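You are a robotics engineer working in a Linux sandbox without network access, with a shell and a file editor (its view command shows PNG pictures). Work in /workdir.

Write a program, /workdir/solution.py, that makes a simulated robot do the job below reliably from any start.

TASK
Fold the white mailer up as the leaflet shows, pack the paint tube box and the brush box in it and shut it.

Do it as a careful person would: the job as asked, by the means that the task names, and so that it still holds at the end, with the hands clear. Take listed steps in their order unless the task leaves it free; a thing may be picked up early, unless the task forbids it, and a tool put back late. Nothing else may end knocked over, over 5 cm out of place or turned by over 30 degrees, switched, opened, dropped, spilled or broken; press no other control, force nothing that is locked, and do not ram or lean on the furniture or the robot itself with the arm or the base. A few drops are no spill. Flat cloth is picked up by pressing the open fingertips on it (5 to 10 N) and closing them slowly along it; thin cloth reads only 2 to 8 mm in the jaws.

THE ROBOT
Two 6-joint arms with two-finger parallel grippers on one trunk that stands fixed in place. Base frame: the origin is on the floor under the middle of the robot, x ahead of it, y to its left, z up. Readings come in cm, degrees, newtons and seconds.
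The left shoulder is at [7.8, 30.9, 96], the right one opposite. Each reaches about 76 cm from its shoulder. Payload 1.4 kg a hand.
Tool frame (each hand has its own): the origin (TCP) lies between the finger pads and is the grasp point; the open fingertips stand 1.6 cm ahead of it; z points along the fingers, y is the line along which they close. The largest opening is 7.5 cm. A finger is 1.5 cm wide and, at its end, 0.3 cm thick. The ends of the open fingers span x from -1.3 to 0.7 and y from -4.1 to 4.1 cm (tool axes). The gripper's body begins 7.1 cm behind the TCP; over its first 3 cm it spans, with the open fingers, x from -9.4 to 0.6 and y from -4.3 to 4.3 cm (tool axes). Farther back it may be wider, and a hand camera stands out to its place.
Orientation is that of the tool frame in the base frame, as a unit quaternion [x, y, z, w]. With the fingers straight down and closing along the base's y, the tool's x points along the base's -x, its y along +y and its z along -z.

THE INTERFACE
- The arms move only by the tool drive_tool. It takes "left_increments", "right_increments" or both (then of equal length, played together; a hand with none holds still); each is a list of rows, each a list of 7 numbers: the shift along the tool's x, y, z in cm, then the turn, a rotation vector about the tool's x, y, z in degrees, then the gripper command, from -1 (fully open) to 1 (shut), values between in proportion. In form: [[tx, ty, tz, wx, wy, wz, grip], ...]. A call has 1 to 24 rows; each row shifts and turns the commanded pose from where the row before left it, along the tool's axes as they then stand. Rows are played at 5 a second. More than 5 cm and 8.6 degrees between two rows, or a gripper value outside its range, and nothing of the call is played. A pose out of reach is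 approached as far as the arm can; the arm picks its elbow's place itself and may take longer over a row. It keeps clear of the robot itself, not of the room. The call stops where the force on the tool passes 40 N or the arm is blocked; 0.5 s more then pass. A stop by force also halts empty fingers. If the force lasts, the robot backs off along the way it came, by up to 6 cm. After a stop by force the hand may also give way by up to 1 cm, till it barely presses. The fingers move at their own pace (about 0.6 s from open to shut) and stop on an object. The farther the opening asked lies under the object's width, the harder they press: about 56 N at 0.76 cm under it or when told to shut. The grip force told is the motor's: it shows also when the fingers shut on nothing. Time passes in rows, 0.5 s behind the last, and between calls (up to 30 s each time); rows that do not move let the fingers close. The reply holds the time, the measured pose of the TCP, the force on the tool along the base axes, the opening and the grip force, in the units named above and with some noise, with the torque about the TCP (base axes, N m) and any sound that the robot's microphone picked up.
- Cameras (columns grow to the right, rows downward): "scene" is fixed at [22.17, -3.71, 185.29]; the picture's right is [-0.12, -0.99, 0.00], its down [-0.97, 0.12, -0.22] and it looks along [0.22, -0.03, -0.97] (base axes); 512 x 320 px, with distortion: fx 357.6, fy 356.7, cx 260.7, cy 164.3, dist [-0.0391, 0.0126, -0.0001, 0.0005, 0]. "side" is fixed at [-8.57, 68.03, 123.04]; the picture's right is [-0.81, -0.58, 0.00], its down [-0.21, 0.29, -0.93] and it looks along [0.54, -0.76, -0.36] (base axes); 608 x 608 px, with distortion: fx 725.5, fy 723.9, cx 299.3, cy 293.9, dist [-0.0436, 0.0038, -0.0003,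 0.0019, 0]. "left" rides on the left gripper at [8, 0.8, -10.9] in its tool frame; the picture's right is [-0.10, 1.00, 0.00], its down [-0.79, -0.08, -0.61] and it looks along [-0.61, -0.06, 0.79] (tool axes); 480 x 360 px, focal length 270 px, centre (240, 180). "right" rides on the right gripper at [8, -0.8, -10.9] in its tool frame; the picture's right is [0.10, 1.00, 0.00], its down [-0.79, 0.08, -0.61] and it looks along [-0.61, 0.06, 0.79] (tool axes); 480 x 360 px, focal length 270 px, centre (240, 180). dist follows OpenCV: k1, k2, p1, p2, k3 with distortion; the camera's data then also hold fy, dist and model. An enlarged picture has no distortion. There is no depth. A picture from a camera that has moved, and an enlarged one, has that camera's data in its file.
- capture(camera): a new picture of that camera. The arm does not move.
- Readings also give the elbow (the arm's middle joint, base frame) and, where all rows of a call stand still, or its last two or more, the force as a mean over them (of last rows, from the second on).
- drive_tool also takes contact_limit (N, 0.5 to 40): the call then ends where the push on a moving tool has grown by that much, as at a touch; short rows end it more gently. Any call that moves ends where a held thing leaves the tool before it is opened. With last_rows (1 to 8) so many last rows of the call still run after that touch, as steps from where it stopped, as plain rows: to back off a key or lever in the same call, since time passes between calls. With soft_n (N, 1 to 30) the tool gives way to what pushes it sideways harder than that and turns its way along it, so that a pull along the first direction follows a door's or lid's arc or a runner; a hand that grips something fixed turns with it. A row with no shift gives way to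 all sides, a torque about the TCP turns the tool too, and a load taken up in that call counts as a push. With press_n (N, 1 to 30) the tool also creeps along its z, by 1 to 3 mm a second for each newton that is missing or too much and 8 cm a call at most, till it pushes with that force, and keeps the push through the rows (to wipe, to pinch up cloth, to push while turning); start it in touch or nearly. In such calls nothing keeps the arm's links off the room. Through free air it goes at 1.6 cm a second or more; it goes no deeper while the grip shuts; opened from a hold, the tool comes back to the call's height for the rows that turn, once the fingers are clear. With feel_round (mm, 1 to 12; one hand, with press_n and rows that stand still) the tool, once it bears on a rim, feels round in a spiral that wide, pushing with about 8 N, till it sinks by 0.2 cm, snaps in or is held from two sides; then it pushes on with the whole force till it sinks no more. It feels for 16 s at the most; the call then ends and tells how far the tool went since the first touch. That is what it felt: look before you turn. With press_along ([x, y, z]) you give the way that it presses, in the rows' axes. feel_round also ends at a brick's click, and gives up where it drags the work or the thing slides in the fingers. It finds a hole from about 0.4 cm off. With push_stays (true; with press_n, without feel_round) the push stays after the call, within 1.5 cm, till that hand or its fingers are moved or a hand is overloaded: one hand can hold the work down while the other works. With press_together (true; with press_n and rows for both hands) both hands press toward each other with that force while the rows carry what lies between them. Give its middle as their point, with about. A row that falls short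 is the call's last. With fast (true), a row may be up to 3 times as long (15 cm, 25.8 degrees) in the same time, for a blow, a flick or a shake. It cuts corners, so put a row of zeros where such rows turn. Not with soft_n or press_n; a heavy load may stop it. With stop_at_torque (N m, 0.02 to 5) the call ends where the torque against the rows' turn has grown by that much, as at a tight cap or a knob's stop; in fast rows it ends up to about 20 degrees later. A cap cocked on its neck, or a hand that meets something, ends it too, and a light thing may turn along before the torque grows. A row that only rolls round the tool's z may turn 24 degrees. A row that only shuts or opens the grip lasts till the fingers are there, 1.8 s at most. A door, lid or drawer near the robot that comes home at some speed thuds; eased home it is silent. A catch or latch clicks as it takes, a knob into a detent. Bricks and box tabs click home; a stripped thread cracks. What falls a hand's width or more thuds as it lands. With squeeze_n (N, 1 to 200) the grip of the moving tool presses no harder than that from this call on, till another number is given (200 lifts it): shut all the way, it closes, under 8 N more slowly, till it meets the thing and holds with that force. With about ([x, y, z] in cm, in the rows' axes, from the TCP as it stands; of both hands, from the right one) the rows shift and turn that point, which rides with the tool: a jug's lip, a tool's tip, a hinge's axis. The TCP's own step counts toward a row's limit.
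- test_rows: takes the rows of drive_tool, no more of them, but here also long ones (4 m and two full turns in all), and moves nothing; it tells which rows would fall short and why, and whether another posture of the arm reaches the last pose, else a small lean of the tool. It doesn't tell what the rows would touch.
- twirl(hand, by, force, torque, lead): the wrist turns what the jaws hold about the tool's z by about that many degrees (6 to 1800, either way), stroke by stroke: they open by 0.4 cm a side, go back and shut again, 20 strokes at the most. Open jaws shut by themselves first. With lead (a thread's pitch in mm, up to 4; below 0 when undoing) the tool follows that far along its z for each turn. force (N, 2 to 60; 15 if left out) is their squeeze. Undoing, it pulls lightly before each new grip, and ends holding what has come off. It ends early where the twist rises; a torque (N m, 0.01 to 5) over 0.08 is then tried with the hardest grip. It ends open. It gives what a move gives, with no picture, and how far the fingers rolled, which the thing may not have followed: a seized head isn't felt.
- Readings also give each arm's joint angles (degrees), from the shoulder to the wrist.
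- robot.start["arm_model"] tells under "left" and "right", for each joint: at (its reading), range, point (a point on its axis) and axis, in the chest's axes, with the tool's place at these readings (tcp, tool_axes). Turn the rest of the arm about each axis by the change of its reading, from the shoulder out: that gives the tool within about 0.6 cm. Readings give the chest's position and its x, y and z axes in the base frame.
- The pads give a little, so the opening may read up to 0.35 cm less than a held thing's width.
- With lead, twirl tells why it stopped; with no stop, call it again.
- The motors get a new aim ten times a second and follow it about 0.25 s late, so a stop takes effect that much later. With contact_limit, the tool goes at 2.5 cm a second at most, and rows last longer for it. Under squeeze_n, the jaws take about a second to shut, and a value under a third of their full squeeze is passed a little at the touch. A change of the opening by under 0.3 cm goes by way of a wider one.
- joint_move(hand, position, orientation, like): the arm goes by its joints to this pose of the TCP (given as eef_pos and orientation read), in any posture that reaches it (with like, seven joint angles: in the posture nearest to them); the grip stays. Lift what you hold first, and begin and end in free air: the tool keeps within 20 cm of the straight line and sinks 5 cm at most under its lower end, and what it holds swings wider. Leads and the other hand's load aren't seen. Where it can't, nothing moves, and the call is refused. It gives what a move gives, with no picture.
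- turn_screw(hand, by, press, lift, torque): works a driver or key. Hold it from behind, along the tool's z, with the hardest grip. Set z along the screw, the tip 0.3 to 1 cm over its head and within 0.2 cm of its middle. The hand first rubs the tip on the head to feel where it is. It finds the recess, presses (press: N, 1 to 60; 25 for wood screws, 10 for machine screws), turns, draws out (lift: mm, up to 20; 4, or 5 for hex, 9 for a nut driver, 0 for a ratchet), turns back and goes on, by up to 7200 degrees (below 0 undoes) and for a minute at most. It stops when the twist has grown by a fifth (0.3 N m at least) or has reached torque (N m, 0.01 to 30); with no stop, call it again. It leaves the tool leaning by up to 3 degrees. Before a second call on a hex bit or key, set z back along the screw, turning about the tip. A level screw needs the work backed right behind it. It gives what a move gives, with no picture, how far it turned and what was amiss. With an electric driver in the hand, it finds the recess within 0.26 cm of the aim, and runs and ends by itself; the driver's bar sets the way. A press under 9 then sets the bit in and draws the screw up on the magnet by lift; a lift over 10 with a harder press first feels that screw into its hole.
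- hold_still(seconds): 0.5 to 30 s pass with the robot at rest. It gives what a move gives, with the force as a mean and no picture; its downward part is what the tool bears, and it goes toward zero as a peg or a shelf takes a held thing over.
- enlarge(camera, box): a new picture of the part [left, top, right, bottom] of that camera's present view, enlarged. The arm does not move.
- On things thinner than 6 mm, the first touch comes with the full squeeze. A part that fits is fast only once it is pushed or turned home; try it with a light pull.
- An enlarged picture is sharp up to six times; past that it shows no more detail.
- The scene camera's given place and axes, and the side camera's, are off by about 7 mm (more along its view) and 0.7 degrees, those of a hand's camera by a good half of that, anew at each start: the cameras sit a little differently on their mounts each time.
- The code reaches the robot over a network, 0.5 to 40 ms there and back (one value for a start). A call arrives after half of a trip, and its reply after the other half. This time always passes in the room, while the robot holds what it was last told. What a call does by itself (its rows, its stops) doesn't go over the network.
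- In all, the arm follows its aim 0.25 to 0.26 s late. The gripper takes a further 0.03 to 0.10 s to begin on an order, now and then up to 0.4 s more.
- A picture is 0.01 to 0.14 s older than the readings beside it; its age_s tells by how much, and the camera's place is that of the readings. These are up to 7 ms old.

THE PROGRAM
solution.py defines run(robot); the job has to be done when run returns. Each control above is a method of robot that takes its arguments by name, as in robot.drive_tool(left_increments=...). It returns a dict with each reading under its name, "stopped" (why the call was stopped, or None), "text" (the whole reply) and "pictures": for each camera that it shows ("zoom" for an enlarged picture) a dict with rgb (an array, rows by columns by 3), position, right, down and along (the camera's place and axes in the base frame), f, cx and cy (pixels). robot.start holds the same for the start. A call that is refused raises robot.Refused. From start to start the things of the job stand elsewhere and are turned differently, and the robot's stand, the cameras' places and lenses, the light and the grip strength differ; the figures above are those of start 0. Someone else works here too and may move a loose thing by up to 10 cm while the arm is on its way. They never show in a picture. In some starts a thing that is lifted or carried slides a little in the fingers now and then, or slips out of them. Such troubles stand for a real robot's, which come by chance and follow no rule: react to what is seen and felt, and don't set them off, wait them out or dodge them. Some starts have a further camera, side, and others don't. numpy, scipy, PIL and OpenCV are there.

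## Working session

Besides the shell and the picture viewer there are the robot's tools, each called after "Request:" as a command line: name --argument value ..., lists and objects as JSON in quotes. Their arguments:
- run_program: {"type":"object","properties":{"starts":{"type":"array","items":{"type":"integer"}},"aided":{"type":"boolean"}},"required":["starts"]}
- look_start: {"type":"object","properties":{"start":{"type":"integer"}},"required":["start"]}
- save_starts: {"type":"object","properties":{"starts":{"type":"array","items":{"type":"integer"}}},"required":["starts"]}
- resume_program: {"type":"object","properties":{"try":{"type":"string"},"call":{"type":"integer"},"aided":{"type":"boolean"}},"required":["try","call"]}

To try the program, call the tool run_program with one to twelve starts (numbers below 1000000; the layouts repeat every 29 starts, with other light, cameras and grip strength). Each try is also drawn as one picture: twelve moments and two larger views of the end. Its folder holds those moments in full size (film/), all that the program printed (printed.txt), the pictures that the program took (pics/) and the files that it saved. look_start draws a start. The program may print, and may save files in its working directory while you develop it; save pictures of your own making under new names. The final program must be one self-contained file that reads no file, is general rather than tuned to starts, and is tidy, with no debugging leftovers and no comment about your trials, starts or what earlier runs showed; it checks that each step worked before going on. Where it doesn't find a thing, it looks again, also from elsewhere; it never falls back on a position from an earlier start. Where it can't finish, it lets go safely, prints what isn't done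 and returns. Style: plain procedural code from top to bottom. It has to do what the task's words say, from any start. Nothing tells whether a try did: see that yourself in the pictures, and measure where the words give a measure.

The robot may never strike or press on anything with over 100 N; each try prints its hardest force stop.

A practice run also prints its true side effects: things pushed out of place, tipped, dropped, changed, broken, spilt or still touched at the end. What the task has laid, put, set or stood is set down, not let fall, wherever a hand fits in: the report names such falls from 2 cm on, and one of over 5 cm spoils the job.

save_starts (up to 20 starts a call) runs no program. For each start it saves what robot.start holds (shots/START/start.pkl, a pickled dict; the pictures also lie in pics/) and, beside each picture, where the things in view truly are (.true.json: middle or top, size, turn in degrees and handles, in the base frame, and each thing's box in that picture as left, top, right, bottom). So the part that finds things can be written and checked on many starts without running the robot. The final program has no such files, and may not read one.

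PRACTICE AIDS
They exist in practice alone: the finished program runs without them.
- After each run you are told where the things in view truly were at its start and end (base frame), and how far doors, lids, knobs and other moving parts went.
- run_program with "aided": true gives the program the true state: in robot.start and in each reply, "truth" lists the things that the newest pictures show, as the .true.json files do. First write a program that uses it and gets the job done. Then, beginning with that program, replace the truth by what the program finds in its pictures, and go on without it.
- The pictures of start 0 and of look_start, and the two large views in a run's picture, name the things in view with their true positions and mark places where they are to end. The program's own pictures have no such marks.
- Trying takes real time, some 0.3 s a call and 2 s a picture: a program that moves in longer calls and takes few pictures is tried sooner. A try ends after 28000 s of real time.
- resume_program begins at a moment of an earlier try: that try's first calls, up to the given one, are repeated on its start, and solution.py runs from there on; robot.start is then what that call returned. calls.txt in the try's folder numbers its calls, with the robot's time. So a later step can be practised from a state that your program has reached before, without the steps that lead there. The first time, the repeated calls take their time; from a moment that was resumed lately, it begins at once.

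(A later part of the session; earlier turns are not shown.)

```bash
cd /workdir; ls; ls src tools runs | head -100; wc -l src/*.py
```

```text
__pycache__
b.sh
mk.py
p.sh
pics
runs
shots
solution.py
src
start0
tools
v
runs:
001_start0
003_start0
004_start0
005_start0
006_start0
007_start0
008_start0
009_start0
010_start0
010_start5
011_start0
012_start0
013_start0
014_start0
015_start0
016_start0
017_start0
018_start0
019_start0
020_start0
021_start0
022_start0
023_start0
024_start0
025_start0
026_start0
027_start0
028_start0
029_start0
030_start0
031_start0
032_start0
033_start0
034_start0
035_start0
036_start0
037_start0
038_start0
039_start0
040_start0
041_start0
042_start0
043_start0
044_start0
044_start29
045_start0
045_start29
046_start0
046_start29
047_start0
047_start11
047_start13
047_start2
047_start7
047_start9
048_start0
049_start0
049_start11
049_start13
049_start2
049_start7

src:
aid.py
dev.py
e1.py
e2.py
e3.py
e4.py
e5.py
kin.py
lib0.py
lib1.py
s1.py
s2.py
s3.py
s4.py
vis0.py
x1.py

tools:
an1.py
an2.py
c1.py
c2.py
c3.py
dev.py
dry.py
dv.py
geo.py
leaf.json
lf.py
mont.py
ortho.py
top.py
   37 src/aid.py
   19 src/dev.py
   27 src/e1.py
   23 src/e2.py
   17 src/e3.py
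   28 src/e4.py
   18 src/e5.py
   23 src/kin.py
  105 src/lib0.py
  163 src/lib1.py
   73 src/s1.py
  155 src/s2.py
  199 src/s3.py
  246 src/s4.py
  124 src/vis0.py
    3 src/x1.py
 1260 total
```

```bash
cd /workdir; cat src/lib1.py
```

```text
import time, pickle
import numpy as np, cv2
from scipy.spatial.transform import Rotation as Rot
np.set_printoptions(precision=1,suppress=True,linewidth=200)
S={}
HANDS=('left','right'); L_,R_=HANDS
SIDE={'left':1,'right':-1}
TIP=np.array([0.0,0,1.45])
LAG_UP=np.array([.29,.58,.52,.42,.38,.42]); LAG_DOWN=np.array([.29,.95,.55,.42,.4,.38])
def unit(v):
    v=np.asarray(v,float); return v/np.linalg.norm(v)
def rot(v): return Rot.from_rotvec(np.asarray(v,float),degrees=True).as_matrix()
def rvec(R): return Rot.from_matrix(R).as_rotvec(degrees=True)
def frame(z,x=None,y=None):
    z=unit(z)
    if y is None: y=np.cross(z,x)
    x=unit(np.cross(y,z)); return np.stack([x,np.cross(z,x),z],1)
def ori(az,tilt,xaz):
    a,b=np.radians([az,xaz])
    return rot(np.array([np.sin(a),-np.cos(a),0])*tilt)@frame([0,0,-1],x=[np.cos(b),np.sin(b),0])
def read(h):
    r=S['last']; return np.array(r[h+'_eef_pos'],float),Rot.from_quat(r[h+'_orientation']).as_matrix()
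def true_pose(h,q,cal=None):
    cal=S[h]['cal'] if cal is None else cal
    p,R=fk(h,q+cal[:6]); R=R@rot(cal[9:12]); return p+cal[6:9]+R@TIP,R
def joints_for(h,tip,R):
    cal=S[h]['cal']; q,m=ik(h,tip-R@TIP-cal[6:9],R@rot(-cal[9:12])); q=q-cal[:6]
    return q,min(m,(q-LIM[:,0]).min(),(LIM[:,1]-q).min())
def now(h): return true_pose(h,ik(h,*read(h))[0])
def tob(p,R=None):
    o,Rb=S['box']; return Rb.T@(p-o) if R is None else (Rb.T@(p-o),Rb.T@R)
def tipb(h): return tob(now(h)[0])
def rebase(h):
    H=S[h]; H['cmd']=read(h); H['aim']=now(h); H['q']=ik(h,*read(h))[0]; H['lead']=np.zeros(6); H['F']=np.zeros(3); H['bias']=np.zeros(3)
def begin(robot):
    S['robot']=robot; S['last']=robot.start; S['n']=0
    for h in HANDS:
        S[h]={'cal':np.zeros(12),'shots':[],'g':1-2*robot.start[h+'_finger_gap']/7.5 if .3<robot.start[h+'_finger_gap']<7.3 else (-1. if robot.start[h+'_finger_gap']>7 else 1.)}; rebase(h)
def gap(x): return float(np.clip(1-2*x/7.5,-1,1))
def B(tip,R=None,g=None,F=None):
    o,Rb=S['box']; return (None if tip is None else o+Rb@np.array(tip,float),None if R is None else Rb@R,g,None if F is None else Rb@np.array(F,float))
KP=np.array([80,80,80,10,10,10.])
def jac(h,q):
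    p,R=fk(h,q); J=[]
    for d in np.eye(6)*.01:
        p2,R2=fk(h,q+d); J.append((p2+R2@TIP-p-R@TIP)/np.radians(.01)/100)
    return np.array(J)
def go(left=None,right=None,step=2.5,turn=6.0,n=1,hold=0,ff=1.0,**kw):
    T={h:(t if isinstance(t,list) else [t]) for h,t in (('left',left),('right',right)) if t is not None}
    K=max(len(t) for t in T.values()); way={h:[] for h in T}; cur={h:(*S[h]['aim'],S[h]['g'],S[h]['F']) for h in T}
    for k in range(K):
        N=n; nxt={}
        for h,t in T.items():
            t=t[min(k,len(t)-1)]; t=tuple(t)+(None,)*(4-len(t))
            nxt[h]=[a if b is None else b for a,b in zip(cur[h],t)]
            N=max(N,int(np.ceil(np.linalg.norm(nxt[h][0]-cur[h][0])/step+np.linalg.norm(nxt[h][3]-cur[h][3])/3-1e-6)),int(np.ceil(np.linalg.norm(rvec(cur[h][1].T@nxt[h][1]))/turn-1e-6)))
        for h in T:
            p,R,g,F=cur[h]; w=rvec(R.T@nxt[h][1])
            way[h]+=[(p+(nxt[h][0]-p)*f,R@rot(w*f),nxt[h][2],F+(nxt[h][3]-F)*f) for f in np.arange(1,N+1)/N]
        cur=nxt
    poses={}
    for h in T:
        H=S[h]; poses[h]=[(*H['cmd'],H['g'])]; worst=99
        q=ik(h,*read(h))[0]; H['lead']=np.clip(H['lead']+H['q']-q,-LAG_DOWN,LAG_UP); H['q']=q
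        for tip,R,g,F in way[h]+[way[h][-1]]*hold:
            q,m=joints_for(h,tip,R); d=q-H['q']; worst=min(worst,m)
            H['lead']=np.clip(H['lead']+d*6,-LAG_DOWN*ff,LAG_UP*ff); H['q']=q
            poses[h].append((*fk(h,q+H['lead']+(np.degrees(jac(h,q)@(F+H['bias'])/KP) if (F+H['bias']).any() else 0)),g))
        if worst<2.5: print('MARGIN',h,worst,q)
        H['cmd']=poses[h][-1][:2]; H['aim']=(tip,R); H['g']=g; H['F']=F
    rows={h:[] for h in T}
    for i in range(1,len(poses[h])):
        d={h:(P[i-1][1].T@(P[i][0]-P[i-1][0]),rvec(P[i-1][1].T@P[i][1])) for h,P in poses.items()}
        N=1+int(max(max(np.linalg.norm(t)/4.9,np.linalg.norm(w)/8.5) for t,w in d.values()))
        for h,(t,w) in d.items(): rows[h]+=[[*map(float,rot(-w*k/N)@t/N),*map(float,w/N),float(poses[h][i][2])] for k in range(N)]
    for i in range(0,len(rows[h]),24):
        r=S['last']=S['robot'].drive_tool(**{h+'_increments':rows[h][i:i+24] for h in T},**kw); S['n']+=1
        odd=[l for l in r['text'].split('\n') if not l.startswith(('clock','left_','right_','chest','truth','left joints allow','right joints allow','stops so far'))]
        if odd: print(S['n'],'TEXT',odd)
        if 'out of reach' in r['text']:
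            for h in T:
                try: S['last']=S['robot'].joint_move(hand=h,position=list(r[h+'_eef_pos']),orientation=list(r[h+'_orientation'])); S['n']+=1; rebase(h); S[h]['cmd']=(np.array(r[h+'_eef_pos']),Rot.from_quat(r[h+'_orientation']).as_matrix())
                except S['robot'].Refused as e: print('TEXT',e); rebase(h)
            break
        if r['stopped']:
            for h in T: rebase(h)
            assert S.get('may_stop')
            break
    if not S.get('dry'): trace(S['n'],*['%s %s e%s F%s g%.2f'%(h[0],tipb(h),S['box'][1].T@(now(h)[0]-S[h]['aim'][0]),(S['box'][1].T@r[h+'_wrist_force']).round().astype(int),r[h+'_finger_gap']) for h in HANDS])
    return r
def servo(h,skip=(0,0,0),tol=.25,times=3,limit=6):
    k=S['box'][1]@np.array(skip,float)
    for _ in range(times):
        e=S[h]['aim'][0]-now(h)[0]; e-=k*(k@e)
        if np.linalg.norm(e)<tol or S.get('dry'): break
        b=S[h]['bias']+2.5*e; S[h]['bias']=b*min(1,limit/np.linalg.norm(b)); go(**{h:()},n=2)
def show(tag,hs=HANDS):
    r=S['last']
    for h in hs:
        print(S['n'],tag,h[0],'tip',tipb(h),'err',S['box'][1].T@(now(h)[0]-S[h]['aim'][0]),'F',(S['box'][1].T@r[h+'_wrist_force']).round().astype(int),'g',r[h+'_finger_gap'])
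def cap(c):
    S['n']+=1; r=S['robot'].capture(camera=c); S['tr']=r.get('truth',[]); return r['pictures'][c]
SHORT={'right ':'R','left ':'L','front ear':'fe','back ear':'be','outer wall':'out','inner wall':'in','wall top':'top',' wall':'','lid wing':'wing'}
def truth(tag,T=None):
    T=S['tr'] if T is None else T; s=' '.join(f"{t['name'][13:]}={t['now']:.0f}" for t in sorted(T,key=lambda t:t['name']) if 'now' in t and abs(t['now'])>=2.5)
    for a,b in SHORT.items(): s=s.replace(a,b)
    print(S['n'],tag,s,*['@%s %s %s y%d t%d'%(*t['centre'],t['yaw']+90,t['tilt']) for t in T if t['name']=='white mailer'])
def look(tag,*cams):
    T={}
    for c in cams or ('right',):
        cap(c); T.update({t['name']:t for t in S['tr']})
    S['tr']=list(T.values()); truth(tag)
def thing(name):
    t=[t for t in S['tr'] if t['name']==name]
    if not t: cap('scene'); t=[t for t in S['tr'] if t['name']==name]
    return t[0]
def true_box():
    if S.get("dry"): return
    t=thing('white mailer'); S['box']=(np.array([*t['centre'][:2],74]),rot([0,0,t['yaw']+90]))
def proj(c,P):
    d=np.asarray(P,float)-c['position']
    z=d@c['along']; x=d@c['right']/z; y=d@c['down']/z
    if c.get('dist') is not None:
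        k1,k2,p1,p2,k3=c['dist']; r=x*x+y*y; g=1+k1*r+k2*r*r+k3*r**3
        x,y=x*g+2*p1*x*y+p2*(r+2*x*x), y*g+p1*(r+2*y*y)+2*p2*x*y
    return np.stack([c['f']*x+c['cx'],c.get('fy',c['f'])*y+c['cy']],-1)
def zoom(cam,P,rad):
    c=S.setdefault('cam_'+cam,None) or cap(cam); S['cam_'+cam]=c
    q=proj(c,P); w=rad*c['f']/((np.array(P)-c['position'])@c['along']); H,W=c['rgb'].shape[:2]
    wx=w*W/H
    b=[int(max(0,q[0]-wx)),int(max(0,q[1]-w)),int(min(W,q[0]+wx)),int(min(H,q[1]+w))]
    S['n']+=1; r=S['robot'].enlarge(camera=cam,box=b); S['tr']=r.get('truth',[])
    return r['pictures']['zoom']
def shot(h):
    c=cap(h); c['read']=read(h); c['q']=ik(h,*read(h))[0]; c['hand']=h; return c
def seat(c):
    h=c['hand']; p,R=c['read']; tip,Rt=true_pose(h,c['q']); d=dict(c,tip=tip,R=Rt)
    d['position']=tip+Rt@(R.T@(c['position']-p)+S[h]['mount']-TIP)
    for k in ('right','down','along'): d[k]=Rt@R.T@c[k]
    return d
def calib(c,ang={},names=None):
    o,Rb=S['box']; h=c['hand']; c=seat(c); tip,R=c['tip'],c['R']; H=S[h]
    x,cc,q,m=fit_cam(cam_in(c,o,Rb),ang,tob(tip),names)
    H['shots'].append((c['q'],tip+Rb@x[:3],rot(Rb@x[3:])@R))
    def res(cal):
        e=[cal/([1.5]*6+[1.]*3+[.5]*3)]
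        for qq,p,R in H['shots']:
            p2,R2=true_pose(h,qq,cal); e+=[(p2-p)/.1,rvec(R2@R.T)/.25]
        return np.concatenate(e)
    H['cal']=least_squares(res,H['cal']).x; H['aim']=true_pose(h,H['q'])
    print('calib',h,x,q[:2])
BULK=np.array([[9,0,-12],[.6,4.3,-8],[.6,-4.3,-8],[-9.4,4.3,-8],[-9.4,-4.3,-8],[-4.45,0,-13],[-4.45,0,-17]])
def room(h,tip,R):
    q,m=joints_for(h,tip,R); P=tip+(BULK-TIP)@R.T
    return min(m/3,(np.hypot(np.maximum(P[:,0]-13,0),np.maximum(np.abs(P[:,2]-90.5)-1.5,0))-[2,0,0,0,0,3.5,3.5]).min())
def easy(h,t):
    tip,R=t[:2]; e=unit([*(tip[:2]-[6,30*SIDE[h]]),0]); best=None
    for a in sorted(range(-30,46,3),key=abs):
        Q=rot(np.cross(e,[0,0,1])*a)@R; m=room(h,tip,Q)
        if best is None or m>best[0]: best=(m,Q)
        if m>2.5: break
    return (tip,best[1],*t[2:])
Z3=np.zeros(3)
```

```bash
cd /workdir; cat src/s4.py
```

```text
def about(t,point,turn,shift=Z3):
    o,Rb=S['box']; c=o+Rb@np.array(point,float); Q=rot(Rb@np.array(turn,float)); return (c+Q@(t[0]-c)+Rb@np.array(shift,float),Q@t[1],*t[2:])
def by(t,*shift): return about(t,Z3,Z3,shift)
def back_off(t,d,g=None): return (t[0]-d*t[1][:,2],t[1],t[2] if g is None else gap(g),Z3)
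def polar(side,r,a,v,off=0):
    a=np.radians(a); return np.array([side*(4.4+r*np.cos(a)+off*np.sin(a)),v,.15+r*np.sin(a)-off*np.cos(a)])
def axes(panel,**ang): return place({**S['ang'],**ang})[panel][0].T
def on(panel,u,v,off=0,**ang):
    R,t=place({**S['ang'],**ang})[panel]; return R@[u,v,off]+t
def retake(h):
    p,R=tob(*now(h)); q,Q=S['grip']; d=np.arctan2(np.cross(Q[:,1],R[:,1])[2],Q[:2,1]@R[:2,1])
    S['grip']=(np.array([q[0] if q[2]>8 else p[0],p[1],q[2]]),rot([0,0,np.degrees(d)])@Q)
def sides():
    s=S['s']; return s,HANDS[::s][0],HANDS[::s][1]
def key(name,h): return name+h[0].upper()
def flank(s,lean,fwd): return ori(-90*s,lean,180)@rot([0,-fwd,0])
def plane(t,a,lean,flip=1):
    l=np.radians(lean); t,a=np.array(t,float),np.array(a,float); return frame(-np.sin(l)*t-np.cos(l)*a,x=flip*(np.cos(l)*t-np.sin(l)*a))
def upw(side,a): a=np.radians(a); return np.array([side*np.cos(a),0,np.sin(a)])
def tangent(side,a,T=1): a=np.radians(a); return T*np.array([-side*np.sin(a),0,np.cos(a)])
def carry(x,y,yaw): S['box']=(np.array([x,y,74.]),rot([0,0,yaw]))
def wait(t): S['last']=S['robot'].hold_still(seconds=t); S['n']+=1
def jaws(h): return S['last'][h+'_finger_gap']
ITEMS={R_:('paint tube box',4.),L_:('brush box',3.)}
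def item_pose(h,xy,az,lean,g,z=0): return (np.array([*xy,74+ITEMS[h][1]-2.2+z]),ori(az,lean,az+180),g,Z3)
def pick(tag,lean=None):
    T={}
    for h in HANDS:
        xy,az=find_item(h,'first') if tag=='park' else S['item'][h]
        S[h]['lean']=lean or next((a for a in range(18,50,3) if min(room(h,*item_pose(h,xy,az,a,0,z)[:2]) for z in (0,8))>2),45)
        T[h]=item_pose(h,xy,az,S[h]['lean'],gap(5),7)
    go(**T,step=3.5,turn=8,squeeze_n=200)
    T={h:(*find_item(h,tag),S[h]['lean']) for h in HANDS}
    go(**{h:[item_pose(h,*T[h],gap(4),3.5),item_pose(h,*T[h],gap(4))] for h in T},n=3)
    go(**{h:(None,None,1) for h in T},n=5,squeeze_n=25)
    go(**{h:item_pose(h,*T[h],1,2 if tag=='park' else 9) for h in T}); print('picked',[jaws(h) for h in HANDS])
def park():
    pick('park'); x0,y0=S['home'][:2]
    T={h:(np.array([np.clip(x0+14,50,54),y]),0,S[h]['lean']) for h,y in ((L_,max(y0+34,35)),(R_,-36))}
    go(**{h:[item_pose(h,*T[h],1,2),item_pose(h,*T[h],1,.3)] for h in T},step=3); go(**{h:item_pose(h,*T[h],1) for h in T},n=3)
    go(**{h:(None,None,gap(4)) for h in T},n=3,squeeze_n=200); go(**{h:item_pose(h,*T[h],gap(4),8) for h in T}); S['item']={h:T[h][:2] for h in T}
    for h in HANDS: print('parked',find_item(h,'parked'))
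def pad(s,v,w,lean=8,fwd=-3,yaw=15,F=Z3,g=3,U=2.6,grip=None):
    R=rot([0,0,-s*yaw])@ori(-90*s,lean,180)@rot([0,-fwd,0]); return B(np.array([U,v*s,w])-s*R[:,1]*g/2+.6*R[:,0],R,gap(g) if grip is None else grip,F)
def scoop():
    ease=lambda h,*T:min(4,*(room(h,*t[:2]) for t in T)); low=.02
    S['s']=max((1,-1),key=lambda s:ease(HANDS[::s][0],pad(s,19.5,4),pad(s,19,0),pad(s,18.5,1.8,8,30),pad(s,14.8,.6,50,30,0))+.01*s*(S['home'][1]-2)); s,A,Bk=sides()
    fwd={A:-3,Bk:max(range(-15,31,3),key=lambda f:ease(Bk,pad(-s,19.5,4,fwd=f),pad(-s,19,0,fwd=f))-.001*abs(f+3))}
    pads=lambda v,w,inward=0,down=0:{h:pad(t,v,w+.021*max(0,fwd[h]),fwd=fwd[h],F=[0,-inward*t,-down]) for h,t in SIDE.items()}; print('scoop side',s,fwd)
    for k in range(4):
        go(**pads(19.5,4),step=3.5,turn=8); measure('flat')
        go(**pads(19.3,.6)); go(**pads(19.1,low),step=.3,n=2); go(**pads(19.1,low,0,1.5),n=2); show('down')
        go(**pads(18.55,low,2.5,1),n=4); show('in')
        go(**{A:[pad(s,18.45,1.8,F=[0,-2.5*s,0]),pad(s,18.45,1.8,8,30,15,F=[0,-2.5*s,0]),pad(s,18.45,1.8,50,30,0,F=[0,-2.5*s,0])]},step=.6,turn=8)
        go(**{A:[pad(s,16,1.2,50,30,0,F=[0,-s,0]),pad(s,14.8,.6,50,30,0,F=[0,-s,0])]},step=.6)
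        go(**{A:[pad(s,14.8,.6,50,30,0,g=g) for g in (2.4,1.8,1.2,.6)]+[pad(s,14.8,.6,50,30,0,g=.3,grip=1)]},n=2,hold=2); show('scooped',[A])
        go(**{Bk:[pads(19.5,2)[Bk],easy(Bk,pads(16,8)[Bk])]})
        if jaws(A)>.1 or S.get('dry'): break
        go(**{A:[pad(s,14.8,1.5,50,30,0),pad(s,17,6,50,30,0)]}); print('TEXT','SCOOP MISSED')
    else: raise RuntimeError('scoop')
    measure('held',**{key('inner',A):22,key('top',A):16}); S['grip']=tob(*now(A))
def held(g=1): return B(*S['grip'],g,Z3)
def crease():
    s,A,Bk=sides(); x0=S['home'][0]
    carry(max(29.8,min(x0-2,max(38,x0-7.5))),2*s,0); go(**{A:by(held(),0,0,.2)})
    path=[about(held(),[4.4,0,0],[0,b,0],[0,0,-.3*b/45]) for b in np.linspace(0,45,5)]
    go(**{A:path},hold=8); go(**{A:path[::-1],Bk:B([-1.8,-7*s,8],ori(90*s,40,-90*s),gap(4),Z3)}); measure('down','back',back=11)
    go(**{Bk:[B([-1.8,-6*s,3]),B([-1.8,-6*s,.8])]}); go(**{Bk:B([-1.8,-6*s,.25],F=[0,0,-10])},n=4)
    t=by(held(gap(3)),0,0,.5); go(**{A:t},n=3); go(**{A:[by(t,0,5.5*s,.3),by(t,0,6*s,6)]}); S['ang'].update({key('inner',A):11,key('top',A):5})
def lifter(s,a,r,v,g,lean=50,fwd=0,T=0,drop=0,grip=None):
    z=flank(s,lean,fwd)[:,2]; R=frame(z,y=-s*tangent(1,a))
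    off=.15+(6.73-v)*.83*np.cos(np.radians(a))+drop
    return B(polar(1,r,a,v*s,off)-s*R[:,1]*g/2,R,gap(g) if grip is None else grip,tangent(1,a,T))
def lid_up():
    s,A,Bk=sides(); S['ang']['back']=14
    at=lambda a,g,T=0,drop=0:lifter(s,a,14.7,5.3,g,50,15*max(0,1-(a-10)/40),T,drop)
    for k in range(3):
        a=S['ang']['back']-4; go(**{A:by(at(a,5),0,7*s,6)}); measure('free','back'); a=max(10,S['ang']['back']-4)
        go(**{A:[by(at(a,5,0,.3),0,5*s,0),at(a,5,0,.3)]})
        go(**{A:[at(b,max(3,5-.07*(b-a)),1.5) for b in np.linspace(a,88,10)]})
        go(**{A:[lifter(s,90,13,4,3,52,0,1.5),lifter(s,90,11.2,1.5,3,55,0,1.5)]})
        go(**{A:[lifter(s,90,11.2,1.5,g,55,0,1.5) for g in (2,1)]+[lifter(s,90,11.2,1.5,.3,55,0,1.5,0,1)]},n=2,hold=2); show('gripped',[A])
        if jaws(A)>.1 or S.get('dry'): break
        go(**{A:[lifter(s,60,11.2,1.5,1,55),lifter(s,40,12,14,1,55)]}); S['ang']['back']=42; print('TEXT','LID MISSED')
    else: raise RuntimeError('lid')
    S['grip']=(np.array([4.4,tipb(A)[1],tipb(A)[2]]),tob(*S[A]['aim'])[1])
    if S['box'][0][0]<36:
        go(**{A:lid_at(62,62)}); go(**{Bk:B([-1.8,-6*s,1.6],F=Z3)},n=3); carry(36.5,2*s,0)
        go(**{A:lid_at(62,62,z=.3),Bk:B([-1.8,-6*s,1.6])},step=1.5); go(**{A:lid_at(62,62),Bk:B([-1.8,-6*s,.25],F=[0,0,-10])},n=5); go(**{A:lid_at(90,90,[-1.5,0,0])})
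    S['holder']=A; measure('gripped',back=88)
def lid_at(wall,lid,F=Z3,z=0):
    t=about(B(*S['grip'],1,F),[4.4,0,5.02],[0,90-lid,0]); return by(t,*(polar(1,4.87,wall,0)-[4.4,0,5.02-z]))
def hold_down(wall=88,lid=88,N=14,side=0): return lid_at(wall,lid,[-N*np.cos(np.radians(wall)),-side*S['s'],-N])
def station(s): carry(max(np.clip(S['home'][0]+8,38.5,42),S['home'][0]-5.5),9*s,10*s)
def zfold():
    s,A,Bk=sides()
    go(**{A:lid_at(90,90,[-2,0,-7])},n=3); go(**{Bk:[B([-1.8,-6*s,1],F=Z3),B([-3,-12*s,8]),B([-2,-20*s,14],ori(90*s,40,-90*s),-1)]})
    for a,l in ((110,105),(130,120),(150,128),(168,130)):
        go(**{A:lid_at(a,l,tangent(1,a,3+(a-110)*.06)-(6-(a-110)*.08)*upw(1,a))},n=5)
    go(**{A:(None,None,None,S[A]['F']+[0,0,-2.5])},n=3); show('fold',[A]); wait(30); look('fold',A)
    go(**{A:[lid_at(130,110),lid_at(95,92)]},n=3); go(**{A:lid_at(90,90,z=1.5)})
    station(s); go(**{A:[lid_at(90,90,z=1.5),lid_at(90,90),hold_down()],Bk:B([-2,-18*s,11],ori(90*s,42,-90*s))}); measure('station','back',back=85); show('station',[A])
def front_at(s,a,g,off=0,r=3,grip=None):
    return B(polar(-1,r,a,3*s)+off*tangent(-1,a),plane([0,s,0],upw(-1,a),42),gap(g) if grip is None else grip,Z3)
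def front():
    s,A,Bk=sides(); s=-s; w,l=78,72
    t=front_at(s,45,6,1.5); go(**{A:[lid_at(88,88),lid_at(w,l,z=3.3)],Bk:[by(t,0,14*s,8),by(t,0,12*s,.5)]})
    go(**{Bk:t},step=1.5)
    go(**{A:[lid_at(w,l,z=z) for z in (2,1,0)]+[hold_down(N=5)],Bk:[front_at(s,45,5,1),front_at(s,45,3.5,.4),front_at(s,45,1.5),front_at(s,45,.3,grip=1)]},n=3,hold=3); show('front',[Bk])
    go(**{A:hold_down(),Bk:[front_at(s,a,.3,grip=1) for a in (55,65,75,85,95,100)]})
    go(**{Bk:[front_at(s,75,.3,grip=1),front_at(s,65,3),front_at(s,65,3,0,8)]},n=3); measure('creased','front','back',front=41,back=82)
def shove(s,a,T=0):
    p=polar(-1,4.87,a,3*s,.5)-1.1*upw(-1,78) if a<78 else polar(-1,3.9,a,3*s,.4)
    return B(p,plane([0,s,0],upw(-1,78),32),1,tangent(-1,max(a-8,85),T))
def over():
    s,A,Bk=sides(); s=-s; a=S['ang']['front']; t=shove(s,a); T=4
    go(**{A:hold_down(),Bk:[by(t,-1.2,0,4),by(t,-1.2,0,0)]})
    go(**{Bk:[shove(s,a,3) for a in np.linspace(a,90,4)]},n=2); aim=90; trail=''
    for k in range(12):
        p=tipb(Bk); a=np.degrees(np.arctan2(p[2]-.15,-4.4-p[0]))%360+6; T=np.clip(T+.1*(aim-a),2,12); trail+='(%.0f r%.1f T%.0f)'%(a,np.hypot(p[2]-.15,p[0]+4.4),T)
        if a>144: break
        aim=min(a+15,154); go(**{Bk:shove(s,aim,T)},n=2)
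    print(trail); wait(30); look('over',A)
    go(**{Bk:[shove(s,130,3),shove(s,100,1),shove(s,70),by(shove(s,70),0,3*s,5)]},n=3); measure('front','front','back',front=89,back=88,fearL=-10,fearR=-10)
def wrap(h,o,t,n,a,lean,flip,k,lead=0,low=0,r=3.,pinch=2):
    o,t,n,a=[np.array(x,float) for x in (o,t,n,a)]; R=plane(t,a,lean,flip)
    def P(T,N,g,F=Z3,back=0,fade=0,grip=None): return B(o+T*t+(N-g/2)*n-back*R[:,2]-fade*low*a,rot(np.cross(n,a)*lead*fade)@R,gap(g) if grip is None else grip,F)
    def arc(angle,r,g,fade=0):
        c,s=np.cos(np.radians(angle)),np.sin(np.radians(angle)); return P(r*c,r*s,g,(k*(min(angle,110)+8)/r+.4)*(c*n-s*t),0,fade)
    go(**{h:[P(r,-2,0,Z3,6,1),P(r,-2,0,Z3,0,1)]},turn=8)
    go(**{h:[arc(b,r,0,1) for b in (-6,28,56)]},n=2); servo(h,a)
    go(**{h:[arc(56+2*j,r,1.15*j,1-j/4) for j in (1,2,3,4)]},n=2); servo(h,a)
    go(**{h:[arc(82,r-.1,4.7),arc(102,r-.15,4.6)]},n=2); servo(h,a,.35)
    go(**{h:[arc(122,3.05,4),arc(137,3.5,3.2)]},n=2); servo(h,a,.45,1); S[h]['bias']=Z3
    go(**{h:[P(-2.6,1.4,1.7),P(-2.6,.6,.9),P(-2.6,.45,.6,grip=1)]},n=2,hold=pinch); show('pinched',[h])
    ok=jaws(h)>.33 or S.get('dry')
    go(**{h:[P(-2.6,1.4,2),P(-2.6,2.4,4),P(1,2.6,4.4),P(3,2.6,4.4,Z3,5)]},n=2)
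    return ok
def ear(h,side):
    s=SIDE[h]; name=key('fear' if side<0 else 'bear',h)
    for k in range(3):
        wall=S['ang']['front' if side<0 else 'back']
        ok=wrap(h,polar(side,2.5,wall,8*s),[0,s,0],tangent(side,wall),upw(side,wall),*((48,1,.07,18,1,3.1) if side<0 else (42,-1,.07,0,0,2.9)))
        measure(name,name,'front','back',**{name:92 if ok else 20})
        if S['ang'][name]>75: return
        print('TEXT','EAR MISSED')
    raise RuntimeError('ear')
def fear():
    s,A,Bk=sides(); go(**{A:hold_down()}); ear(Bk,-1)
def bear():
    s,A,Bk=sides(); go(**{A:hold_down(88,84),Bk:[B([-2,-18*s,12]),B([2,-18*s,10],flank(-s,45,0))]},turn=8); S['ang']['back']=88; ear(Bk,1)
def roller(s,v,w,lean,g,F=Z3,grip=None,fwd=33,u=0):
    R=flank(s,lean,fwd); return B(np.array([u,v*s,w])+s*R[:,1]*g/2,R,gap(g) if grip is None else grip,F)
def roll(h):
    s=SIDE[h]; arc=lambda a,r=8.3:(8.3+r*np.cos(np.radians(a))+.45*np.sin(np.radians(a)),.15+r*np.sin(np.radians(a))-.45*np.cos(np.radians(a)))
    go(**{h:[roller(s,*arc(a),l,0,fwd=f) for a,l,f in ((15,50,15),(30,48,20),(45,42,25),(60,35,30),(75,25,33),(90,18,33))]},n=2)
    go(**{h:[roller(s,v,w,l,g,F) for v,w,l,g,F in ((7.3,8.2,18,2,[0,-2*s,0]),(5.7,7.4,18,4,[0,-1.5*s,-1]),(4.5,5.7,18,5.3,[0,0,-2]))]},n=3); servo(h,(1,0,0),.4,2,4)
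    go(**{h:[roller(s,4.4,4,14,5.1,[0,0,-2.5]),roller(s,5,2.3,6,4.2,[0,s,-1])]},n=3); servo(h,(1,0,0),.5,2,5); S[h]['bias']=Z3
    go(**{h:[roller(s,6.3,2.4,2,2.5),roller(s,7.1,2.4,0,1.5),roller(s,7.5,2.4,0,.95,grip=1)]},n=3,hold=2,squeeze_n=200); show('pinched',[h])
    o,Rb=S['box']; S['box']=(o+Rb@[0,tipb(h)[1]-7.95*s,0],Rb); retake(S['holder'])
    for k in range(3):
        r=go(**{h:[roller(s,7.5,1.4,0,.95,[0,0,-10],grip=1)]},n=4,hold=2,squeeze_n=8); show('dragged',[h])
        if 'click' in r['text'] or S.get('dry'): break
        go(**{h:[roller(s,7.5,2.4,0,.95,grip=gap(1.4)),roller(s,7.5,2.4,0,.95,grip=1)]},n=3,hold=2,squeeze_n=200)
    else: look('no click',*HANDS); raise RuntimeError('click')
    S['ang'].update({key('outer',h):90,key('top',h):82,key('inner',h):98,key('fear',h):90,key('bear',h):90})
def side(raised,lowered):
    s,A,Bk=sides(); s=-s; under=lambda v,w=.7:roller(s,v,w,50,0,fwd=15)
    go(**{A:raised,Bk:[under(20.5,8),under(20.5)]},turn=8)
    go(**{Bk:under(16.6)},step=1); go(**{A:lowered()}); measure('under','front','back',**{key('outer',Bk):5,key('top',Bk):5,key('inner',Bk):8 if S['ang'].get(key('inner',Bk)) else 4}); go(**{A:lowered()[-1]},n=2)
    roll(Bk)
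def side1(): side([lid_at(88,88),lid_at(80,76,z=2.2)],lambda:[lid_at(88,88),hold_down(90,90,18,1.5)])
def wall_at(z=0,N=0,side=0): return by(B(*S['grip'],1,[0,-side*S['s'],-N]),0,0,z)
def swap():
    s,A,Bk=sides()
    go(**{Bk:[roller(-s,7.1,2,0,1.8),roller(-s,7.1,1.8,0,1.8,fwd=48,u=1.3),roller(-s,7.5,1.8,0,.95,grip=1,fwd=48,u=1.3)]},n=3,hold=4,squeeze_n=30)
    t=lid_at(88,88); go(**{A:t},n=2); go(**{A:(None,None,gap(3))},n=2); go(**{A:[back_off(t,10,3),B([-2,19*s,12],plane([0,s,0],[0,0,1],48))]}); S['holder']=None; measure('swapped','front','back')
    S['s']=-s; s,A,Bk=sides(); S['grip']=(tipb(A),tob(*S[A]['aim'])[1]); S['holder']=A
    go(**{A:wall_at(1.2)}); station(s); go(**{A:[wall_at(1.2),wall_at(0,8)],Bk:B([-2,-19*s,12])}); measure('station2')
def ears2():
    s,A,Bk=sides(); ear(Bk,-1); go(**{Bk:[B([-2,-18*s,12]),B([2,-18*s,10],flank(-s,45,0))]},turn=8); ear(Bk,1)
def side2(): side(wall_at(2.2),lambda:[wall_at(0,13,1.5)])
def pack():
    s,A,Bk=sides()
    go(**{Bk:[roller(-s,7.1,1.8,0,1.8),roller(-s,7.1,8,0,1.8),roller(-s,20,12,15,3)]},n=3,squeeze_n=200)
    go(**{A:wall_at(1)}); carry(max(40,S['home'][0]-6),0,0); go(**{A:[wall_at(1),wall_at(0,1)]}); t=wall_at(); t=(*t[:2],gap(1.9),Z3)
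    S['holder']=None; go(**{A:t},n=3,squeeze_n=200); go(**{A:[by(t,0,0,7),roller(s,20,12,15,3)]}); measure('tray')
    pick('pack',24)
    for h,u,tilt in ((L_,1.3,8),(R_,-1.6,0)):
        s=SIDE[h]; w=ITEMS[h][1]-2.2+.3
        at=lambda v,z,g=1,F=Z3:B([u-np.sin(np.radians(tilt))*(w+z)*.5,v*s,w+z],rot([0,-tilt,0])@ori(-90*s,24,90*s),g,F)
        go(**{h:[at(18,9),at(0,7)]},step=3,turn=8); measure('carried'+h[0])
        go(**{h:[at(0,6),at(0,.6)]},step=1.5); go(**{h:at(0,0,1,[0,0,-1.5])},n=3); show('set',[h])
        go(**{h:at(0,.1,gap(2))},n=4,squeeze_n=200); go(**{h:[at(0,7,gap(2)),at(16,9,gap(3))]},step=2)
    measure('packed'); print([(t['name'],tob(np.array(t['centre'])),t.get('tilt')) for t in S['tr'] if t['name'].endswith('box')])
def top_grip(h,g,F=Z3,grip=None):
    s=SIDE[h]; return B(on('lid',16.3,1*s),plane([0,s,0],axes('lid')[0],32),gap(g) if grip is None else grip,F)
def wings():
    S['ang']['lid']=3
    for h,other in ((R_,L_),(L_,R_)):
        s=SIDE[h]; name=key('wing',h); ready=B([5,17*s,14],plane([0,s,0],[0,0,1],62),1,Z3)
        go(**{other:[by(top_grip(other,5),0,-8*s,8),back_off(top_grip(other,5),7)],h:ready},turn=8); measure('lid','lid','back')
        go(**{other:top_grip(other,5)}); go(**{other:[top_grip(other,2),top_grip(other,.3,Z3,1)]},n=3,hold=1)
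        go(**{other:top_grip(other,.3,[0,1.5*s,-13],1)},n=2); show('top',[other])
        for k in range(3):
            measure('held','lid','back',name); along,across,normal=axes('lid')
            ok=wrap(h,on('lid',13.6,7.27*s),[0,s,0],normal,along,65,1,.12,r=2.9); measure(name,name,'lid',**{name:98 if ok else 20})
            if S['ang'][name]>85: break
            print('TEXT','WING MISSED')
        else: raise RuntimeError('wing')
        go(**{other:top_grip(other,.3,Z3,1)},n=2)
        if h==L_: carry(max(42,S['home'][0]-6),10,-10); go(**{h:rim(h,9,9),other:top_grip(other,.3,Z3,1)},step=1)
        go(**{other:[top_grip(other,4),back_off(top_grip(other,4),8)]},n=3)
def rim(h,out=0,up=0,N=0):
    s=SIDE[h]; return roller(s,7.85+out,5.2+up,35,1.1,[0,0,-N],fwd=20,u=-1)
def tuck_grip(h,lid,tuck,g=None,N=0):
    s=SIDE[h]; return B(on('tuck',20,1*s,lid=lid,tuck=tuck),plane([0,s,0],axes('tuck',lid=lid,tuck=tuck)[0],42),1 if g is None else gap(g),[0,0,-N])
def straddle(h,lid,lead,trail,N=0,grip=None):
    s=SIDE[h]; t,_,n=axes('lid',lid=lid); lead,trail=[T*t+N*n for T,N in (lead,trail)]; y=unit(lead-trail)
    return B(on('lid',17.8,1*s,lid=lid)+(lead+trail)/2,plane([0,s,0],np.cross([0,1,0],y),56),gap(np.linalg.norm(lead-trail)) if grip is None else grip,[0,0,-N])
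def tuck():
    A,Bk=L_,R_; s=1
    go(**{A:rim(A,3,3),Bk:back_off(tuck_grip(Bk,3,0,5),5)},turn=8); measure('rim','lid','back','wingL','wingR')
    l=S['ang']['lid']; go(**{A:[rim(A,1.5,.4),rim(A,0,.4),rim(A,0,0,9)],Bk:tuck_grip(Bk,l,0,5)},n=3); show('rim',[A])
    go(**{Bk:[tuck_grip(Bk,l,0,2),tuck_grip(Bk,l,0)]},n=3,hold=1); show('tuck',[Bk])
    go(**{Bk:[tuck_grip(Bk,l,t,None,N) for l,t,N in ((-6,25,1),(-15,50,3),(-24,75,4),(-32,100,5),(-38,130,6))]},n=2); show('bent',[Bk]); look('bent',A); wait(20); look('bent',A)
    go(**{Bk:[tuck_grip(Bk,-10,85,None,2),tuck_grip(Bk,27,60),tuck_grip(Bk,6,62)]},n=3); t=tuck_grip(Bk,6,62,3)
    go(**{Bk:[t,back_off(t,6),by(back_off(t,6),0,0,5)]},n=3); measure('bent','lid','tuck',lid=6,tuck=62)
    l,a=S['ang']['lid'],S['ang']['tuck']; arc=lambda a,r:(r*np.cos(np.radians(a)),r*np.sin(np.radians(a)))
    t=straddle(Bk,l,arc(a-16,3.1),(-1,-1.2)); go(**{Bk:[back_off(t,6),t]})
    go(**{Bk:[straddle(Bk,l+6,arc(a,3),(-1.2,-.2),.5),straddle(Bk,l+11,arc(85,3),(-1.6,-.2),3)]},n=3); servo(Bk,(0,1,0),.4,2,4); look('knee',A)
    go(**{Bk:[straddle(Bk,l+11,arc(110,3),(-2.2,-.2),3),straddle(Bk,l+6,arc(135,3.2),(-2.6,-.2),1)]},n=3); S[Bk]['bias']=Z3
    go(**{Bk:[straddle(Bk,l+4,(-2.7,1.2),(-2.7,-.2)),straddle(Bk,l+4,(-2.7,.45),(-2.7,-.15),0,1)]},n=3,hold=2); show('pinched',[Bk]); look('tuck',A); wait(10)
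    t=straddle(Bk,l,(-1,3.4),(-1.5,-.8)); go(**{Bk:[straddle(Bk,l,(-2.7,1.6),(-2.7,-.4)),straddle(Bk,l,(-2.2,3),(-2.2,-.8)),t,back_off(t,7)]},n=2)
    measure('tuck','lid','tuck','wingL','wingR','front','back',tuck=100)
def pusher(h,a,F=Z3,r=7,off=.6): s=SIDE[h]; return B(on('back',9.3,0)+r*upw(1,90+a)-off*tangent(1,90+a),plane([0,s,0],[0,0,1],45),1,F)
def close():
    A,Bk=L_,R_; l=S['ang']['lid']-12
    go(**{Bk:[by(pusher(Bk,l),1,-3,6),pusher(Bk,l)]})
    go(**{Bk:[pusher(Bk,a,tangent(1,90+a,1.5)) for a in np.linspace(l,55,7)]},n=2); measure('half','lid','tuck',lid=55)
    for a in (65,75,85):
        go(**{Bk:pusher(Bk,a,tangent(1,90+a,2.5))},n=3); look('closing',*HANDS)
    go(**{Bk:pusher(Bk,91,[0,0,-5])},n=4,hold=3); measure('closed','lid'); show('closed',[Bk])
    go(**{Bk:pusher(Bk,91,[0,0,-14])},n=4,hold=3); look('pressed',*HANDS); show('closed',[Bk])
    go(**{Bk:[pusher(Bk,85),by(pusher(Bk,85),0,-10,9)]},n=3); go(**{A:[rim(A,0,.5),rim(A,8,8)]},n=3); measure('shut',lid=90); wait(20); look('end','scene',*HANDS)
STAGES=[start,park,scoop,crease,lid_up,zfold,front,over,fear,bear,side1,swap,ears2,side2,pack,wings,tuck,close]
```

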